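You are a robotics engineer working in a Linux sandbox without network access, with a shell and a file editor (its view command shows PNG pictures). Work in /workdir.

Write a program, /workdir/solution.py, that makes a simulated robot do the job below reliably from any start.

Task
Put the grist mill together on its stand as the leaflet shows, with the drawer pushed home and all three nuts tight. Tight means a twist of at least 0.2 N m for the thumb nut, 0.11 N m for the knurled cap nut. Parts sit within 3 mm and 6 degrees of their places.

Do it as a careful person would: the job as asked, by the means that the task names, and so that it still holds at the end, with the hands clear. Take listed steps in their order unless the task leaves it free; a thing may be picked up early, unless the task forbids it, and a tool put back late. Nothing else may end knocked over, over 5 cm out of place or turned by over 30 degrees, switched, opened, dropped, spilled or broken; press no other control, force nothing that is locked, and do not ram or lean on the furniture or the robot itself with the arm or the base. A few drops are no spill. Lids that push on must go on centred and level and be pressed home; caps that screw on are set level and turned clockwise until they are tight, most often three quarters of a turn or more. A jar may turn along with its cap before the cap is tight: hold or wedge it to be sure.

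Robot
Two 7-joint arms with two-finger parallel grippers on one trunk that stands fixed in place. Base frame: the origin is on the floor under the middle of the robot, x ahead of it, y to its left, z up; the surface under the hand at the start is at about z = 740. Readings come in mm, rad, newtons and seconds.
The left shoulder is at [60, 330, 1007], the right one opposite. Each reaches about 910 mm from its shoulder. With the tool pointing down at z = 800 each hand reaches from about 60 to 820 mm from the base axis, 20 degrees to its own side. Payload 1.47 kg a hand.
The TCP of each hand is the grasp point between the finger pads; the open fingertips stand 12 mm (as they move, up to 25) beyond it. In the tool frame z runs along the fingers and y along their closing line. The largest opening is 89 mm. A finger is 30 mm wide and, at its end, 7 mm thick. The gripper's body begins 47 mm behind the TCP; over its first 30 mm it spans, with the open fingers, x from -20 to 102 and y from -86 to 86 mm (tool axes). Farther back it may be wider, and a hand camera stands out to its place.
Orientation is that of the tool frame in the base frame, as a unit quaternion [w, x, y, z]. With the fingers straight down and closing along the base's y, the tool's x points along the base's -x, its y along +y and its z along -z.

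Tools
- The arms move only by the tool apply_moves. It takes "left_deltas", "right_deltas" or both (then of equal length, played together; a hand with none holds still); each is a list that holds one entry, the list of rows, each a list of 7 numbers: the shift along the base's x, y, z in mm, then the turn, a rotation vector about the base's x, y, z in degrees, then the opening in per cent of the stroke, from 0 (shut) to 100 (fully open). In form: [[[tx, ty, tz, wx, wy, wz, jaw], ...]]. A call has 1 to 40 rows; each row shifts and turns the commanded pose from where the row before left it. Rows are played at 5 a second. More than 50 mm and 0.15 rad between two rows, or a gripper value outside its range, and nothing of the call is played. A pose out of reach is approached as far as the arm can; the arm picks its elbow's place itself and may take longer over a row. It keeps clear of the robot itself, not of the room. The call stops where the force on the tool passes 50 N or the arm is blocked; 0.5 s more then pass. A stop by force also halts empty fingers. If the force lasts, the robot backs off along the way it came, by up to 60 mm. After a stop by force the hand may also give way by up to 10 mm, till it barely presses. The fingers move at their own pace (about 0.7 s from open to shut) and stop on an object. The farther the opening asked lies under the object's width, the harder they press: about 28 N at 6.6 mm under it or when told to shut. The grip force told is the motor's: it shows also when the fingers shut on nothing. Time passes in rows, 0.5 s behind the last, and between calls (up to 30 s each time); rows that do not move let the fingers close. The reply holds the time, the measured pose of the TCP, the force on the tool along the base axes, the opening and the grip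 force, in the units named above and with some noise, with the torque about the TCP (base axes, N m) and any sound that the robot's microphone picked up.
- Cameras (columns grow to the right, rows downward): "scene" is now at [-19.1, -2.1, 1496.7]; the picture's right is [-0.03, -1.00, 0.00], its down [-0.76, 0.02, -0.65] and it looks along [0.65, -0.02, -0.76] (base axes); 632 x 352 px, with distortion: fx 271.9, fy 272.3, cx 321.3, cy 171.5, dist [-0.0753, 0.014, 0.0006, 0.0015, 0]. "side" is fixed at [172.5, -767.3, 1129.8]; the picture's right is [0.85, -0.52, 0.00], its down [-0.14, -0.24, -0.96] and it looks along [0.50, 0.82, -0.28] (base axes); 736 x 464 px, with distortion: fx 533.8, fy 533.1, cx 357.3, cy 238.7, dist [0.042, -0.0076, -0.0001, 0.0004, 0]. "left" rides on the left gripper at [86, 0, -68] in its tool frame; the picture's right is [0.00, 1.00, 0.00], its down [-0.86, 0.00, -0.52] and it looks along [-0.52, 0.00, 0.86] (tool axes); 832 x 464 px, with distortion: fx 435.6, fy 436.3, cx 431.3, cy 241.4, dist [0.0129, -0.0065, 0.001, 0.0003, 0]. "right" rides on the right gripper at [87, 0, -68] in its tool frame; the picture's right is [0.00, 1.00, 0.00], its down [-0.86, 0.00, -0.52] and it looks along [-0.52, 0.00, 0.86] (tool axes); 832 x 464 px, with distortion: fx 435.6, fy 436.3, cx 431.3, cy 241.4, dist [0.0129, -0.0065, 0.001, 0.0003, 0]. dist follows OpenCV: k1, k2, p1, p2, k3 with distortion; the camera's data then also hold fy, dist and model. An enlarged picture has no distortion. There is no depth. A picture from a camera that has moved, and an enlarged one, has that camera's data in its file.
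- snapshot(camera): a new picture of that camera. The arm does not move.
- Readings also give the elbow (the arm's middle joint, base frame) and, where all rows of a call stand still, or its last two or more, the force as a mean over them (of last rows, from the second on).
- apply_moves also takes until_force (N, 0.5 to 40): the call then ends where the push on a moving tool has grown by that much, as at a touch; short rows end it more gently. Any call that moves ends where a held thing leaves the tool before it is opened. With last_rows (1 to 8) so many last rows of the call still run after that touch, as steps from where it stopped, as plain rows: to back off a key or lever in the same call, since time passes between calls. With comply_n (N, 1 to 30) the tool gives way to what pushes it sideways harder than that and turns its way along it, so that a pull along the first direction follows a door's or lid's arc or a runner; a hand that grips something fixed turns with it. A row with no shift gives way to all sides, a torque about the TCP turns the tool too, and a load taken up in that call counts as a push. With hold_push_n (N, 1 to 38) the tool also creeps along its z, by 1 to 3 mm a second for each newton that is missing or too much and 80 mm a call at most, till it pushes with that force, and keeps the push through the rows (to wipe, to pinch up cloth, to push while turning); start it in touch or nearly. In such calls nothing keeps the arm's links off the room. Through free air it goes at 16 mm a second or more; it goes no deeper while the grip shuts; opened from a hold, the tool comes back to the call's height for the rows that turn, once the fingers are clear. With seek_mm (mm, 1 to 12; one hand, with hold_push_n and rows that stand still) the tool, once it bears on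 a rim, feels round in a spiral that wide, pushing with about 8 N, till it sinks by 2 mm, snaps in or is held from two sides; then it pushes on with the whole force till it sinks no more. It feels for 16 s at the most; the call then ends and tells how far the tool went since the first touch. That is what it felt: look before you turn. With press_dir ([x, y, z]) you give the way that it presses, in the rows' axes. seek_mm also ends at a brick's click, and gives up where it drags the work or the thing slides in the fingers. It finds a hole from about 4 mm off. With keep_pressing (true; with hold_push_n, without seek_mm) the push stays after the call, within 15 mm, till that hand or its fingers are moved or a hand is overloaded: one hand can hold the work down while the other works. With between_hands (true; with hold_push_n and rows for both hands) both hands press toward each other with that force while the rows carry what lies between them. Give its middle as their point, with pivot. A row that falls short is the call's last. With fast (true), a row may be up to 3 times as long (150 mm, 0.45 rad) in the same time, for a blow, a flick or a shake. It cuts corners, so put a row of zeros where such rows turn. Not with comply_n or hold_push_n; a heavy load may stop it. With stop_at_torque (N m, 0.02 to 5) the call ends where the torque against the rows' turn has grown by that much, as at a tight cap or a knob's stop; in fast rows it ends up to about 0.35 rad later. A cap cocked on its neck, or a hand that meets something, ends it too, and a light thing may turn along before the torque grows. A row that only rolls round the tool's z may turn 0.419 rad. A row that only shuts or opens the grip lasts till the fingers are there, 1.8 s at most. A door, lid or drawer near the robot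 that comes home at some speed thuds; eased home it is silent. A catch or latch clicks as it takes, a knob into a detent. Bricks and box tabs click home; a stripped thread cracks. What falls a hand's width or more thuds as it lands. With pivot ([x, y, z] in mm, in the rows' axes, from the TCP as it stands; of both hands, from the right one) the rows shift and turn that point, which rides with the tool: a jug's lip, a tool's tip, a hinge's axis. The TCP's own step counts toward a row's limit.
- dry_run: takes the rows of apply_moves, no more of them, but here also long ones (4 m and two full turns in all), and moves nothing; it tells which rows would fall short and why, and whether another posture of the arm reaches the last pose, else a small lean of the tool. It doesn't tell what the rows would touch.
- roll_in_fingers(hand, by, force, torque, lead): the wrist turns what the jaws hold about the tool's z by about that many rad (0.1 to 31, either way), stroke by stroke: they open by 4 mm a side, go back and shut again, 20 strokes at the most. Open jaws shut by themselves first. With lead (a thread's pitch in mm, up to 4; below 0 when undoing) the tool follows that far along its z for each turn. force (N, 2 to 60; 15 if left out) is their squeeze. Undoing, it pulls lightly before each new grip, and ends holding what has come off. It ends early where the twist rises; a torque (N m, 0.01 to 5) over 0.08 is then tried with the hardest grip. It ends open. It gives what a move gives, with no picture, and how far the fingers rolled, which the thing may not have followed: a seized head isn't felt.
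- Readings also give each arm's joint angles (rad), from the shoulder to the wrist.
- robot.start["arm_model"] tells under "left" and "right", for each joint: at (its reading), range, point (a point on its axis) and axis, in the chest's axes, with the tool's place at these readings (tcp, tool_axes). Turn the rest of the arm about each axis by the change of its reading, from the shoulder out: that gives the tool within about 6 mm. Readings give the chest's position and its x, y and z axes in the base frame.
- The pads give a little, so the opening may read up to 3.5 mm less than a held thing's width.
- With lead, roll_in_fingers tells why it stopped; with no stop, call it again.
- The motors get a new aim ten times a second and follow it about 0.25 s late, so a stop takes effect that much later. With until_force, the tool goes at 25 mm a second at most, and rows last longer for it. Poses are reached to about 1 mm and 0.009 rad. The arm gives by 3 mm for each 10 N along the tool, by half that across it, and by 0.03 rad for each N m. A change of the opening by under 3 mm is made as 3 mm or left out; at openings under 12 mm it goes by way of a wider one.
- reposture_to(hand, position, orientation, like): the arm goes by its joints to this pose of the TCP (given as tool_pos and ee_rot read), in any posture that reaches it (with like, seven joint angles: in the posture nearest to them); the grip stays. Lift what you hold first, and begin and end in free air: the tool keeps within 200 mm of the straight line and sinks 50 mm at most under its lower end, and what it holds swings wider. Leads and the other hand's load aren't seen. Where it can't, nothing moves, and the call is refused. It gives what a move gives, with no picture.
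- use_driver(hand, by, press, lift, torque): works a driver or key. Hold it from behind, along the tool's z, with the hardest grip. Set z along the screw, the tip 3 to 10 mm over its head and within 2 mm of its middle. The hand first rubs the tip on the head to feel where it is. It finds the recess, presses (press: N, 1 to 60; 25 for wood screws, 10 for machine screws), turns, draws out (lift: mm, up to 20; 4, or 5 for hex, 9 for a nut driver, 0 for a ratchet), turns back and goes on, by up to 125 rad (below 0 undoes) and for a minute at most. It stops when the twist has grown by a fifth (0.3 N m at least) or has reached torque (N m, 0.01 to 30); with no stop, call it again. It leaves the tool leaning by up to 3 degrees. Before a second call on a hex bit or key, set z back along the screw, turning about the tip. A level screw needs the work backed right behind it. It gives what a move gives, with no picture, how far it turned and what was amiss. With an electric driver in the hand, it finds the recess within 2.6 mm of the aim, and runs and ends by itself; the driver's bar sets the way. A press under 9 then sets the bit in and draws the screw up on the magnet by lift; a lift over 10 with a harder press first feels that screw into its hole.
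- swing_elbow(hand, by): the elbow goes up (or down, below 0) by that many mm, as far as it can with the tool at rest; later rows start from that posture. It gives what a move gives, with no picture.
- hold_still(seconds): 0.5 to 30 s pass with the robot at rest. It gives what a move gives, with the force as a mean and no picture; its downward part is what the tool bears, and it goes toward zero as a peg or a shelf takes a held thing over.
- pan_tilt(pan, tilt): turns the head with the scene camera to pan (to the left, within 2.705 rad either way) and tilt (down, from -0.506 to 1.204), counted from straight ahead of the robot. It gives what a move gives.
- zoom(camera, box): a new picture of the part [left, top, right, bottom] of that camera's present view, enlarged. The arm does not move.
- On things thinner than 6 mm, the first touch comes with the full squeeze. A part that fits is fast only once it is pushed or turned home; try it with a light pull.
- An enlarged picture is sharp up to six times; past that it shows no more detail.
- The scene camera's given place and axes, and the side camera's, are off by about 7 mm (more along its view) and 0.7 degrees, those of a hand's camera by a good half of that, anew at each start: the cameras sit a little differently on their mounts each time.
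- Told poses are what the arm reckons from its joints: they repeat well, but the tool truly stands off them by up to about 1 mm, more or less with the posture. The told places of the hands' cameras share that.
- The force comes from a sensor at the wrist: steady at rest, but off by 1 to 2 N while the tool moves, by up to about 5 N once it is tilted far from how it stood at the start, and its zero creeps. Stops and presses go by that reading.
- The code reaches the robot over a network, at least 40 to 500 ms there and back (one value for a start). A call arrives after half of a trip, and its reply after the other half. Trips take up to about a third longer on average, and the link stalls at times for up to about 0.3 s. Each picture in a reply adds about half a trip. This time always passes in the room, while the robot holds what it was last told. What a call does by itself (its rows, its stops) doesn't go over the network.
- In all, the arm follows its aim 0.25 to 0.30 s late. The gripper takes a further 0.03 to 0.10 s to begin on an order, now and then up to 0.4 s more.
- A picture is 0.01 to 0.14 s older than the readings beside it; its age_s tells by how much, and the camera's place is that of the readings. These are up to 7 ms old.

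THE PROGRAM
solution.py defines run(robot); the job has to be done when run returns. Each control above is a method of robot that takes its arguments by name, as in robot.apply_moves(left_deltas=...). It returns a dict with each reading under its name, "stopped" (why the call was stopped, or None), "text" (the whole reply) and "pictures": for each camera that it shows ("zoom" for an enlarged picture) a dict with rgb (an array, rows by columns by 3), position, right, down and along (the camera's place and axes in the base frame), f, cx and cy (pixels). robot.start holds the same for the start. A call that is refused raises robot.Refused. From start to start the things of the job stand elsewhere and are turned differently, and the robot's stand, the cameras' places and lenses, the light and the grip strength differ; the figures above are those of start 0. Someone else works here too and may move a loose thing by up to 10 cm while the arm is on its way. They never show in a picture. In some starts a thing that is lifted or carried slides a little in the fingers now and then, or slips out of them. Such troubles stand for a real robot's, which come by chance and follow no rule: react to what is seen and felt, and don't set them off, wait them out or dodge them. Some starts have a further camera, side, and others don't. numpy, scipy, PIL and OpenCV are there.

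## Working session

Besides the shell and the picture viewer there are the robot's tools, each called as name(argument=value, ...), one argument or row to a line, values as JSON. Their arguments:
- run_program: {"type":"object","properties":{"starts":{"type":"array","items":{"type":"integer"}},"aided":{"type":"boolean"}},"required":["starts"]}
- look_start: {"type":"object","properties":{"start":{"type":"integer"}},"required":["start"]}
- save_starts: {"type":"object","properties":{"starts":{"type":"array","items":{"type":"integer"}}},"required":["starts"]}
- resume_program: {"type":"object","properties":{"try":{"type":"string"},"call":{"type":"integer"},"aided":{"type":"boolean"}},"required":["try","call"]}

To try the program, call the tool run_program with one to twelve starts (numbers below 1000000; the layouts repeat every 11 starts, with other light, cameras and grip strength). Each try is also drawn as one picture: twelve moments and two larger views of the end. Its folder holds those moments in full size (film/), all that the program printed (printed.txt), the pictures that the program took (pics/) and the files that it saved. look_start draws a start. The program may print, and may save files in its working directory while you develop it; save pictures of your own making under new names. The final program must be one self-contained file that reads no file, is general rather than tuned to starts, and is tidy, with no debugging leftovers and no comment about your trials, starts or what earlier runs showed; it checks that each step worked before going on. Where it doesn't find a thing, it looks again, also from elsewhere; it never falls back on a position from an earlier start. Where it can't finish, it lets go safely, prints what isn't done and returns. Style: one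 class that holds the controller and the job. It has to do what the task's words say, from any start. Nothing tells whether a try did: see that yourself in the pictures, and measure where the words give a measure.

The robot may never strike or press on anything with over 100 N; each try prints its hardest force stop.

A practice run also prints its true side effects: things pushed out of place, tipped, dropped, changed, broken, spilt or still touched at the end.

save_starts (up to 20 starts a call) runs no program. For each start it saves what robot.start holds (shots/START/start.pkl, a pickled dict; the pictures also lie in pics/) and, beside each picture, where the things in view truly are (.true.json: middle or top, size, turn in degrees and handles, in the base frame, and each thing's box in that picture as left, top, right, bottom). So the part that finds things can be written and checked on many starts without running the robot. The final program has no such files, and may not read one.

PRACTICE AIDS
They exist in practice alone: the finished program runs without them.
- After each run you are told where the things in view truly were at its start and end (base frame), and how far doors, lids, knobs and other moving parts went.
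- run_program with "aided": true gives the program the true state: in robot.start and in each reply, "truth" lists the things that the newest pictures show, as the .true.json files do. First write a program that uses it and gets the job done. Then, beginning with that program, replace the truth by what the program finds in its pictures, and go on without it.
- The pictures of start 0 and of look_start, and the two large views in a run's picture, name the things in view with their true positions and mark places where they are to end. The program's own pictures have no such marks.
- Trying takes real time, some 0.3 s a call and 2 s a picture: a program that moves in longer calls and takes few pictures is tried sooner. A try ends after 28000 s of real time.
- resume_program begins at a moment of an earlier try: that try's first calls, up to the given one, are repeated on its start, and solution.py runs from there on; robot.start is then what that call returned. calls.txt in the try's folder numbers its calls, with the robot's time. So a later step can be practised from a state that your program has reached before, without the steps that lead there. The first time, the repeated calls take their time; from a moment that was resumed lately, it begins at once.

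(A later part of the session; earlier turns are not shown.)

View /workdir/v/a.png

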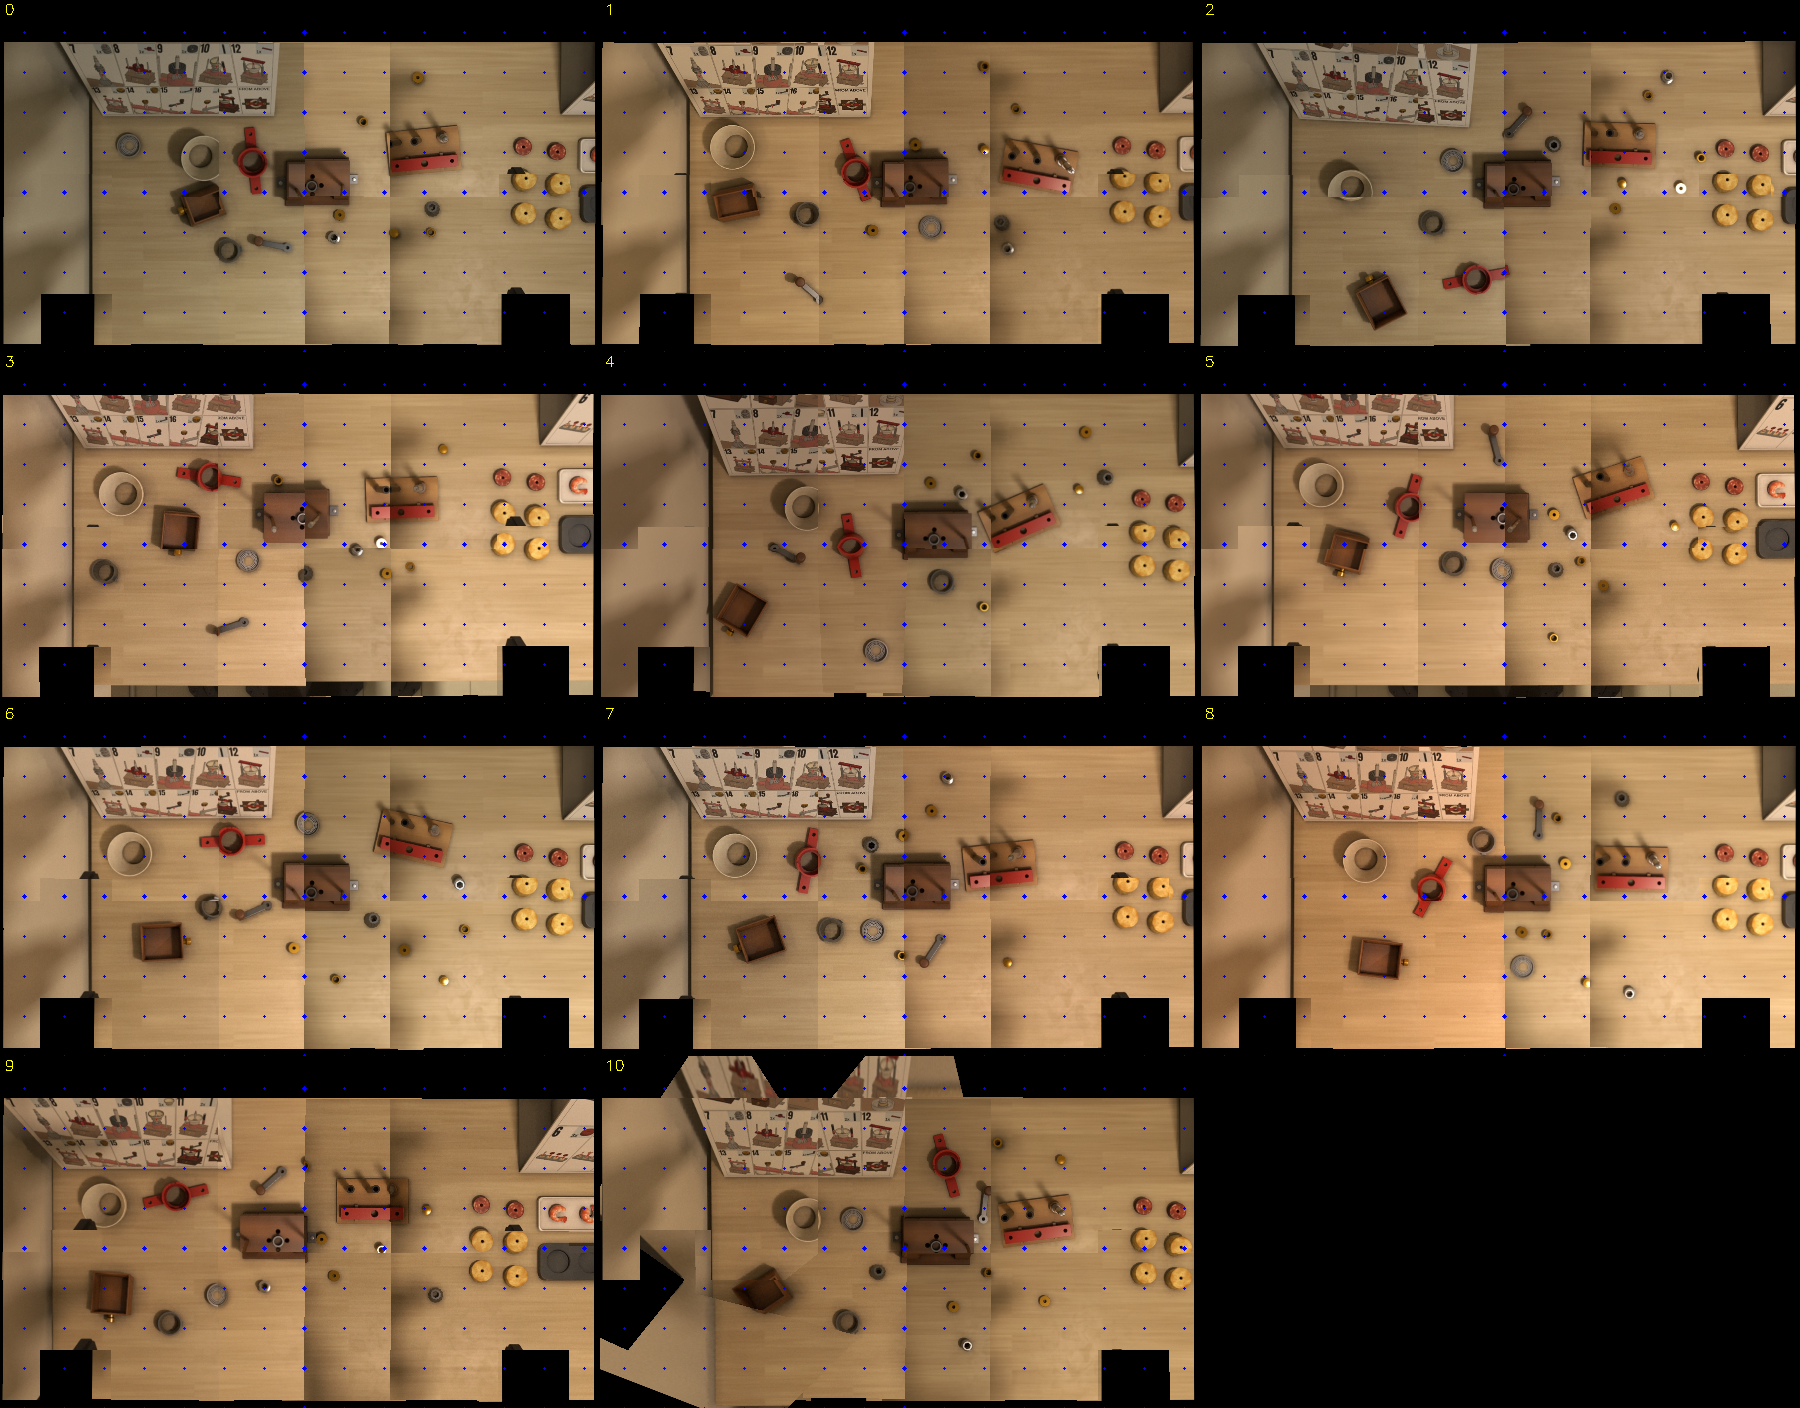

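```bash
cd /workdir; ls -la . dev runs shots; cat dev/geo.py
```

```text
.:
total 40
drwxr-xr-x  8 agent agent 4096 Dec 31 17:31 .
drwxr-xr-x 22 root  root  4096 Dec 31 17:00 ..
drwxr-xr-x  2 agent agent 4096 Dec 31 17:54 dev
drwxr-xr-x  2 agent agent 4096 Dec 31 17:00 pics
drwxr-xr-x 18 agent agent 4096 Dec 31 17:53 runs
drwxr-xr-x 13 agent agent 4096 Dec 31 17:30 shots
-rw-r--r--  1 agent agent 6957 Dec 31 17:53 solution.py
drwxr-xr-x  3 agent agent 4096 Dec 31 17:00 start0
drwxr-xr-x  2 agent agent 4096 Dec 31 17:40 v

dev:
total 72
drwxr-xr-x 2 agent agent 4096 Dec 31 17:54 .
drwxr-xr-x 8 agent agent 4096 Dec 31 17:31 ..
-rw-r--r-- 1 agent agent 3203 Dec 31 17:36 base.py
-rw-r--r-- 1 agent agent 1865 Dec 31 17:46 base2.py
-rw-r--r-- 1 agent agent 1131 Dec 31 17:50 cal0.pkl
-rw-r--r-- 1 agent agent 4520 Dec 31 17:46 geo.py
-rw-r--r-- 1 agent agent 1209 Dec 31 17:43 kin.py
-rw-r--r-- 1 agent agent 2129 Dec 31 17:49 m1.py
-rw-r--r-- 1 agent agent 6534 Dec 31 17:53 m2.py
-rw-r--r-- 1 agent agent  911 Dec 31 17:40 mont.py
-rw-r--r-- 1 agent agent 1022 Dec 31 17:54 ortho.py
-rw-r--r-- 1 agent agent 4724 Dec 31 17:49 tools.py
-rw-r--r-- 1 agent agent 8821 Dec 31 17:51 vis.py

runs:
total 72
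drwxr-xr-x 18 agent agent 4096 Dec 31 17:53 .
drwxr-xr-x  8 agent agent 4096 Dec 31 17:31 ..
drwxr-xr-x  4 agent agent 4096 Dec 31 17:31 002_start0
drwxr-xr-x  4 agent agent 4096 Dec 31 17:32 003_start0
drwxr-xr-x  4 agent agent 4096 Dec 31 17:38 004_start0
drwxr-xr-x  4 agent agent 4096 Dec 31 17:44 005_start0
drwxr-xr-x  4 agent agent 4096 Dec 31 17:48 006_start0
drwxr-xr-x  4 agent agent 4096 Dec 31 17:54 007_start0
drwxr-xr-x  4 agent agent 4096 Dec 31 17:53 007_start1
drwxr-xr-x  4 agent agent 4096 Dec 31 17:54 007_start10
drwxr-xr-x  4 agent agent 4096 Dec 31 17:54 007_start2
drwxr-xr-x  4 agent agent 4096 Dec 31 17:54 007_start3
drwxr-xr-x  4 agent agent 4096 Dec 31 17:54 007_start4
drwxr-xr-x  4 agent agent 4096 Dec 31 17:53 007_start5
drwxr-xr-x  4 agent agent 4096 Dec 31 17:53 007_start6
drwxr-xr-x  4 agent agent 4096 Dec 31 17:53 007_start7
drwxr-xr-x  4 agent agent 4096 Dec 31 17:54 007_start8
drwxr-xr-x  4 agent agent 4096 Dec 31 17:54 007_start9

shots:
total 52
drwxr-xr-x 13 agent agent 4096 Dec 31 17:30 .
drwxr-xr-x  8 agent agent 4096 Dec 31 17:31 ..
drwxr-xr-x  3 agent agent 4096 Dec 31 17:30 0
drwxr-xr-x  3 agent agent 4096 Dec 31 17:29 1
drwxr-xr-x  3 agent agent 4096 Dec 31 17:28 10
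drwxr-xr-x  3 agent agent 4096 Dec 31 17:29 2
drwxr-xr-x  3 agent agent 4096 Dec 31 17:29 3
drwxr-xr-x  3 agent agent 4096 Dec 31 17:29 4
drwxr-xr-x  3 agent agent 4096 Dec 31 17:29 5
drwxr-xr-x  3 agent agent 4096 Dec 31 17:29 6
drwxr-xr-x  3 agent agent 4096 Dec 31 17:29 7
drwxr-xr-x  3 agent agent 4096 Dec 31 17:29 8
drwxr-xr-x  3 agent agent 4096 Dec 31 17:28 9
import math
from types import SimpleNamespace as Record

import cv2
import numpy as np
from scipy.spatial.transform import Rotation

SIDES = {"left": 1, "right": -1}


# ---------------------------------------------------------------- poses (4 x 4, mm, degrees)

def shift(x=0.0, y=0.0, z=0.0):
    pose = np.eye(4)
    pose[:3, 3] = x, y, z
    return pose


def spin(vector):
    pose = np.eye(4)
    pose[:3, :3] = cv2.Rodrigues(np.radians(np.array(vector, float)))[0]
    return pose


def turn(yaw):
    return spin([0, 0, yaw])


def upright(x, y, z, yaw=0.0):
    return shift(x, y, z) @ turn(yaw)


def inverse(pose):
    return np.linalg.inv(pose)


def carry(pose, points):
    return np.asarray(points, float) @ pose[:3, :3].T + pose[:3, 3]


def yaw_of(pose):
    return math.degrees(math.atan2(pose[1, 0], pose[0, 0]))


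def wrap(angle, period=360.0):
    return (angle + period / 2) % period - period / 2


def rotation_between(a, b):
    return Rotation.from_matrix(b[:3, :3] @ a[:3, :3].T).as_rotvec(degrees=True)


def hand_down(yaw=0.0, lean=0.0):
    """Fingers down, the camera looking along yaw; a positive lean lowers the camera."""
    return turn(yaw) @ spin([0, 180 - lean, 0])


# ---------------------------------------------------------------- arm kinematics

def arm_from(model, start):
    chest = np.array(start["chest axes"], float).T
    origin = np.array(start["chest position"], float)
    axes = np.array(model["axis"]) @ chest.T
    tool = shift(*(chest @ model["tcp"] + origin))
    tool[:3, :3] = Rotation.from_matrix(chest @ np.array(model["tool_axes"]).T).as_matrix()
    return Record(at=np.array(model["at"]), range=np.array(model["range"]), tool=tool,
                  points=np.array(model["point"]) @ chest.T + origin,
                  axes=axes / np.linalg.norm(axes, axis=1)[:, None])


def forward(arm, joints):
    """Tool poses, joint points and joint axes for rows of joint angles."""
    joints = np.atleast_2d(joints)
    frame = np.tile(np.eye(4), (len(joints), 1, 1))
    points, axes = [], []
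    for angle, point, axis in zip((joints - arm.at).T, arm.points, arm.axes):
        points.append(frame[:, :3, :3] @ point + frame[:, :3, 3])
        axes.append(frame[:, :3, :3] @ axis)
        skew = np.cross(np.eye(3), axis)
        link = np.tile(np.eye(4), (len(joints), 1, 1))
        link[:, :3, :3] += np.sin(angle)[:, None, None] * skew + (1 - np.cos(angle))[:, None, None] * (skew @ skew)
        link[:, :3, 3] = point - link[:, :3, :3] @ point
        frame = frame @ link
    return frame @ arm.tool, np.stack(points, 1), np.stack(axes, 1)


def solve(arm, poses, seeds, rounds=30):
    """Joint angles near the seeds for each pose, and whether they reach it. The wrist roll is left unbounded."""
    joints = np.array(seeds, float)
    for _ in range(rounds):
        tools, points, axes = forward(arm, joints)
        twist = Rotation.from_matrix(poses[:, :3, :3] @ tools[:, :3, :3].transpose(0, 2, 1)).as_rotvec()
        error = np.hstack([(poses[:, :3, 3] - tools[:, :3, 3]) / 300, twist])
        reached = np.abs(error).max(1) < 1e-3
        if reached.all():
            break
        jacobian = np.concatenate([np.cross(axes, tools[:, None, :3, 3] - points) / 300, axes], 2)
        gram = jacobian.transpose(0, 2, 1) @ jacobian + 1e-3 * np.eye(6)
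        step = (jacobian @ np.linalg.solve(gram, error[..., None]))[..., 0]
        joints += step * np.minimum(1, 0.4 / (np.abs(step).max(1, keepdims=True) + 1e-9))
        joints[:, :6] = np.clip(joints[:, :6], arm.range[:6, 0] + 0.1, arm.range[:6, 1] - 0.1)
    return joints, reached


def postures(arm, poses, swivel=0.0):
    """Elbow-up joint angles for each pose, and whether they reach it."""
    poses = np.asarray(poses).reshape(-1, 4, 4)
    wrists = poses[:, :3, 3] - 200 * poses[:, :3, 2] - arm.points[0]
    rest = forward(arm, [0, 0, 0, 2, 0, 1.2, 0])[1][0, 4] - arm.points[0]
    bearing = np.arctan2(wrists[:, 1], wrists[:, 0]) - math.atan2(rest[1], rest[0])
    seeds = np.tile([0, 0.1, swivel, 2, 0, 1.0, 0], (len(poses), 1))
    seeds[:, 0] = np.radians(wrap(np.degrees(bearing))) * arm.axes[0, 2] - swivel * np.sign(arm.axes[0, 2] * arm.axes[2, 2])
    tools, _, axes = forward(arm, seeds)
    across = np.cross(tools[:, :3, 1], poses[:, :3, 1])
    seeds[:, 6] = np.arctan2((across * axes[:, 6]).sum(1), (tools[:, :3, 1] * poses[:, :3, 1]).sum(1))
    joints, reached = solve(arm, poses, seeds)
    joints[:, 6] = wrap(joints[:, 6], 2 * math.pi)
    return joints, reached
```

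```bash
cd /workdir; cat dev/vis.py; cat dev/tools.py
```

```text
# ---------------------------------------------------------------- solids and outlines

def block(x0, x1, y0, y1, z0, z1, pose=None):
    middle = shift((x0 + x1) / 2, (y0 + y1) / 2, (z0 + z1) / 2)
    return Record(pose=middle if pose is None else pose @ middle, radii=None,
                  half=np.abs([x1 - x0, y1 - y0, z1 - z0]) / 2)


def tube(z0, z1, outer, inner=0.0, x=0.0, y=0.0):
    """An upright tube; outer and inner are radii, or pairs of radii (foot, top)."""
    radii = np.array([np.broadcast_to(outer, 2), np.broadcast_to(inner, 2)], float)
    return Record(pose=shift(x, y, (z0 + z1) / 2), radii=radii,
                  half=np.array([radii.max(), radii.max(), (z1 - z0) / 2]))


def moved(pose, solids):
    return [Record(pose=pose @ s.pose, radii=s.radii, half=s.half) for s in solids]


def distance(solids, points):
    """Signed distance from each point to the nearest solid."""
    nearest = np.full(points.shape[:-1], 1e3)
    for solid in solids:
        local = (points - solid.pose[:3, 3]) @ solid.pose[:3, :3]
        if solid.radii is None:
            excess = np.abs(local) - solid.half
        else:
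            radius = np.hypot(local[..., 0], local[..., 1])
            share = np.clip(local[..., 2] / solid.half[2] / 2 + 0.5, 0, 1)
            outer, inner = (low + (high - low) * share for low, high in solid.radii)
            across = np.maximum(radius - outer, np.where(inner > 0, inner - radius, -1e3))
            excess = np.stack([across, np.abs(local[..., 2]) - solid.half[2]], -1)
        nearest = np.minimum(nearest, np.sqrt((np.maximum(excess, 0) ** 2).sum(-1)) + np.minimum(excess.max(-1), 0))
    return nearest


def circle(radius, z, x=0.0, y=0.0, count=48, arc=(0, 360)):
    """Edge samples, each a point and its tangent."""
    angle = np.radians(arc[0] + (np.arange(count) + 0.5) * (arc[1] - arc[0]) / count)
    cos, sin, zero = np.cos(angle), np.sin(angle), 0 * angle
    return np.stack([x + radius * cos, y + radius * sin, z + zero, -sin, cos, zero], 1)


def lines(corners, count=12, closed=False):
    corners = np.array(corners, float)
    ends = np.roll(corners, -1, 0) if closed else corners[1:]
    share = np.linspace(0.08, 0.92, count)[:, None]
    return np.vstack([np.hstack([a + share * (b - a), np.tile((b - a) / np.linalg.norm(b - a), (count, 1))])
                      for a, b in zip(corners, ends)])


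def oblong(x0, x1, y0, y1, z, count=20):
    return lines([(x0, y0, z), (x1, y0, z), (x1, y1, z), (x0, y1, z)], count, True)


def hexagon(flats, z, phase=0.0):
    angle = np.radians(phase + 60 * np.arange(6))
    radius = flats / math.sqrt(3)
    return np.stack([radius * np.cos(angle), radius * np.sin(angle), z + 0 * angle], 1)


def outline(model, pose, eye):
    """The model's edge samples, with the silhouettes of its rods as seen from the eye, in its own frame."""
    eye = carry(inverse(pose), eye)
    samples = list(model.edges)
    for radius, z0, z1, x, y in model.rods:
        bearing = math.atan2(eye[1] - y, eye[0] - x)
        spread = math.acos(min(1.0, radius / math.hypot(eye[0] - x, eye[1] - y)))
        for angle in (bearing - spread, bearing + spread):
            foot = x + radius * math.cos(angle), y + radius * math.sin(angle)
            samples.append(lines([(*foot, z0), (*foot, z1)], 12))
    return np.vstack(samples)


# ---------------------------------------------------------------- pictures

def view_of(picture, mount=None):
    """A picture without distortion, with its camera's pose as told and the correction of its mount."""
    told = shift(*picture["position"])
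    told[:3, :3] = Rotation.from_matrix(np.stack([picture[k] for k in ("right", "down", "along")], 1)).as_matrix()
    lens = np.array([[picture["f"], 0, picture["cx"]], [0, picture.get("fy", picture["f"]), picture["cy"]], [0, 0, 1]])
    rgb = np.ascontiguousarray(picture["rgb"])
    if "dist" in picture:
        rgb = cv2.undistort(rgb, lens, np.array(picture["dist"], float))
    image = np.log(cv2.GaussianBlur(rgb.astype(np.float32), (0, 0), 0.9) + 25)
    return Record(rgb=rgb, image=image, lens=lens, told=told, camera=told if mount is None else told @ mount, screens=[])


def project(view, points, camera=None):
    local = carry(inverse(view.camera if camera is None else camera), points) @ view.lens.T
    return local[..., :2] / np.maximum(local[..., 2:], 1.0)


def sample(image, pixels):
    flat = pixels.reshape(-1, 2).astype(np.float32)
    padded = np.resize(flat, (-(-len(flat) // 1000) * 1000, 2)).reshape(-1, 1000, 2)
    values = cv2.remap(image, padded, None, cv2.INTER_LINEAR, borderMode=cv2.BORDER_REPLICATE)
    return values.reshape(-1, image.shape[2])[:len(flat)].reshape(*pixels.shape[:-1], -1)


def hidden(solids, points, eye):
    rays = eye - points
    length = np.linalg.norm(rays, axis=1, keepdims=True)
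    steps = np.r_[np.arange(1, 12, 0.7), np.arange(12, 240, 2.5)]
    marched = points[:, None] + (rays / length)[:, None] * np.minimum(steps, length - 30)[..., None]
    return (distance(solids, marched) < -0.25).any(1)


def visible_edges(view, model, pose):
    """Index, place in the model's frame, pixel and image normal of each edge sample that the view shows."""
    eye = view.camera[:3, 3]
    samples = outline(model, pose, eye)
    points = carry(pose, samples[:, :3])
    pixels = project(view, points)
    tangent = project(view, carry(pose, samples[:, :3] + 0.1 * samples[:, 3:])) - pixels
    normals = tangent[:, ::-1] * [1, -1] / (np.linalg.norm(tangent, axis=1, keepdims=True) + 1e-9)
    index = np.flatnonzero(((pixels > 6) & (pixels < np.array(view.image.shape[1::-1]) - 7)).all(1))
    if len(index):
        index = index[~hidden(moved(pose, model.solids) + view.screens, points[index], eye)]
    return index, samples[index, :3], pixels[index], normals[index]


def edge_strength(view, pixels, normals, offsets):
    """How sharply the picture changes along each normal, at the given offsets."""
    along = normals[:, ::-1] * [1, -1]
    centres = pixels[:, None] + offsets[:, None] * normals[:, None]
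    change = sum(sample(view.image, centres + (step * along + normals)[:, None])
                 - sample(view.image, centres + (step * along - normals)[:, None]) for step in (-2, 0, 2))
    return np.linalg.norm(change, axis=-1) / 3


def nearest_edges(view, pixels, normals, reach):
    """Offset and weight of the likeliest edge within reach (pixels) of each sample."""
    offsets = np.arange(-math.ceil(reach) - 1, math.ceil(reach) + 1.1, 0.5)
    strength = edge_strength(view, pixels, normals, offsets)
    before, middle, after = strength[:, :-2], strength[:, 1:-1], strength[:, 2:]
    peaks = np.where((middle >= before) & (middle > after), middle, 0)
    best = (np.sqrt(peaks) * np.exp(-(offsets[1:-1] / reach) ** 2)).argmax(1)
    rows = np.arange(len(pixels))
    a, b, c = before[rows, best], middle[rows, best], after[rows, best]
    found = offsets[1:-1][best] + 0.25 * np.clip((a - c) / np.minimum(a - 2 * b + c, -1e-6), -1, 1)
    return found, np.clip((peaks[rows, best] - 0.03) / 0.09, 0, 1)


def least_squares(residuals, start, weights, scale, prior):
    """Robust Gauss-Newton; prior holds each unknown's spread about zero."""
    values = np.array(start, float)
    for _ in range(4):
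        now = residuals(values)
        jacobian = np.stack([(residuals(values + 0.01 * unit) - now) / 0.01 for unit in np.eye(len(values))], 1)
        trust = weights / (1 + (now / scale) ** 2) ** 2
        normal = jacobian.T @ (jacobian * trust[:, None]) + np.diag(prior ** -2.0)
        values -= np.linalg.solve(normal, jacobian.T @ (trust * now) + values * prior ** -2.0)
    return values


def nudge(values):
    return shift(*values[:3]) @ spin(values[3:])


def slopes(image, blur):
    """The picture's gradient as a tensor (xx, xy, yy), scaled so that any clear edge counts as about one."""
    smooth = cv2.GaussianBlur(image, (0, 0), blur)
    gx, gy = (cv2.Sobel(smooth, -1, dx, 1 - dx) * blur / 4 for dx in (1, 0))
    tensor = np.stack([(gx * gx).sum(2), (gx * gy).sum(2), (gy * gy).sum(2)], 2)
    return tensor / (tensor[..., :1] + tensor[..., 2:] + 0.1 ** 2)


def agreement(tensors, normals):
    """From -1 (an edge across the expected one) to 1 (an edge along it)."""
    nx, ny = normals[..., 0], normals[..., 1]
    return (tensors[..., 0] - tensors[..., 2]) * (nx * nx - ny * ny) + 4 * tensors[..., 1] * nx * ny


def best_shift(view, pixels, normals, reach):
    """The shift in the picture, up to reach pixels, that lays the edge samples best on edges."""
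    step = max(1.0, reach / 12)
    grid = np.stack(np.meshgrid(*[np.arange(-12, 13) * step] * 2), -1).reshape(-1, 2)
    scores = agreement(sample(slopes(view.image, 0.7 * step), pixels + grid[:, None]), normals).mean(1)
    return grid[scores.argmax()]
import sys,pickle,glob,time,json
exec(open('/workdir/dev/geo.py').read()); exec(open('/workdir/dev/vis.py').read())
from PIL import Image
np.set_printoptions(precision=2,suppress=True,linewidth=170)
def load(f,mounts=None,hand=None):
    p=pickle.load(open(f,'rb')); h=hand or p.get('hand')
    v=view_of(p,None if mounts is None else mounts[h]); v.hand=h; v.name=f.split('/')[-1][:-4]; v.pic=p
    return v
def overlay(v,items,crop=None,size=None):
    im=v.rgb.astype(float); im=(255*np.clip(im/np.percentile(im,99),0,1)**0.7).astype(np.uint8).copy()
    allp=[]
    for m,pose in items:
        _,_,px,n=visible_edges(v,m,pose)
        allp.append(px)
        for p in px: cv2.circle(im,(int(p[0]*16),int(p[1]*16)),14,(0,255,0),-1,cv2.LINE_AA,4)
    if crop:
        px=np.vstack(allp)
        if len(px):
            c=(px.max(0)+px.min(0))/2; r=(px.max(0)-px.min(0)).max()/2+25
            M=np.array([[crop/2/r,0,crop/2-c[0]*crop/2/r],[0,crop/2/r,crop/2-c[1]*crop/2/r]])
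            im=cv2.warpAffine(im,M,(crop,crop),flags=cv2.INTER_LINEAR)
        else: im=cv2.resize(im,(crop,crop))
    im=np.rot90(im,2).copy()
    if size: im=cv2.resize(im,size,interpolation=cv2.INTER_AREA)
    cv2.putText(im,getattr(v,'name',''),(4,14),0,0.5,(255,255,0),1)
    return im
def sheet(ims,cols,out='/workdir/v/a.png'):
    H=max(i.shape[0] for i in ims); W=max(i.shape[1] for i in ims)
    ims=[np.pad(i,((0,H-i.shape[0]),(0,W-i.shape[1]),(0,0))) for i in ims]
    while len(ims)%cols: ims.append(ims[0]*0)
    Image.fromarray(np.vstack([np.hstack(ims[i:i+cols]) for i in range(0,len(ims),cols)])).save(out)
def M(solids,edges,rods=()): return Record(solids=solids,edges=edges,rods=list(rods))
def shape_fit(views,make,par,free,pose,pfree=(1,1,1,0,0,1),reaches=(3,2,1,.6,.4,.4),mounts=None,calib=False,viewslack=0.0,verbose=True,coarse=0):
    """fit shape params (dict), pose, optionally mounts"""
    par=dict(par); hands=sorted({v.hand for v in views}); nv=len(views)
    x=np.zeros(6+len(free)+6*len(hands)+3*nv); pose0=pose; par0=dict(par)
    m0={h:(mounts[h] if mounts else np.eye(4)) for h in hands}
    prior=np.r_[np.where(np.array(pfree)>0,30,1e-4),np.full(len(free),10.),np.tile([5,5,5,.6,.6,.6] if calib else [1e-4]*6,len(hands)),np.full(3*nv,max(viewslack,1e-4))]
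    def unpack(x):
        p=dict(par0)
        for k,d in zip(free,x[6:]): p[k]=par0[k]+d
        o=6+len(free); mm={h:m0[h]@nudge(x[o+6*i:o+6*i+6]) for i,h in enumerate(hands)}
        sl=x[o+6*len(hands):].reshape(-1,3)
        return pose0@nudge(x[:6]),p,mm,[shift(*s)@v.told@mm[v.hand] for v,s in zip(views,sl)]
    if coarse:
        pose,par,mm,cams=unpack(x); m=make(Record(**par))
        for i,(v,c) in enumerate(zip(views,cams)):
            v.camera=c; idx,_,px,n=visible_edges(v,m,pose)
            s=v.lens[0,0]/np.linalg.norm(c[:3,3]-pose[:3,3]); d=best_shift(v,px,n,coarse*s)/s
            x[len(x)-3*nv+3*i:][:3]=-c[:3,:2]@d
    for reach in reaches:
        pose,par,mm,cams=unpack(x); m=make(Record(**par)); obs=[]
        for v,c in zip(views,cams):
            v.camera=c
            idx,_,px,n=visible_edges(v,m,pose)
            if len(idx)==0: obs.append(None); continue
            s=v.lens[0,0]/np.linalg.norm(c[:3,3]-pose[:3,3]); rp=max(2,reach*s)
            o,w=nearest_edges(v,px,n,rp); obs.append((idx,px+o[:,None]*n,n,w,np.full(len(w),max(.6,rp/2.5))))
        cache={}
        def res(x):
            pose,par,mm,cams=unpack(x); key=tuple(x[:6+len(free)]); out=[]
            if key not in cache:
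                m=make(Record(**par)); cache[key]=[carry(pose,outline(m,pose,v.camera[:3,3])[o[0],:3]) if o else None for v,o in zip(views,obs)]
            for v,c,o,P in zip(views,cams,obs,cache[key]):
                if o: out.append(((project(v,P,c)-o[1])*o[2]).sum(1))
            return np.concatenate(out)
        W=np.concatenate([o[3] for o in obs if o]); S=np.concatenate([o[4] for o in obs if o])
        x=least_squares(res,x,W,S,prior); r=res(x)
    pose,par,mm,cams=unpack(x)
    for v,c in zip(views,cams): v.camera=c
    if verbose:
        print('  pose',pose[:3,3],'yaw %.2f'%yaw_of(pose),'tilt',pose[:2,2]*57.3,'inl %.2f'%np.mean((abs(r)<1)&(W>.3)),'med %.2f'%np.median(abs(r[W>.3])),{k:round(float(par[k]),2) for k in free})
        if viewslack and verbose>1: print('  slack',x[-3*nv:].reshape(-1,3).round(2).tolist())
    return pose,par,mm
def ray_z(v,uv,z):
    d=v.camera[:3,:3]@np.linalg.solve(v.lens,[*uv,1.]); e=v.camera[:3,3]
    return e+d*(z-e[2])/d[2]
def tri(obs):
    A=np.zeros((3,3)); b=np.zeros(3)
    for v,uv in obs:
        d=v.camera[:3,:3]@np.linalg.solve(v.lens,[*uv,1.]); d/=np.linalg.norm(d); Q=np.eye(3)-np.outer(d,d); A+=Q; b+=Q@v.camera[:3,3]
    return np.linalg.solve(A,b)
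```

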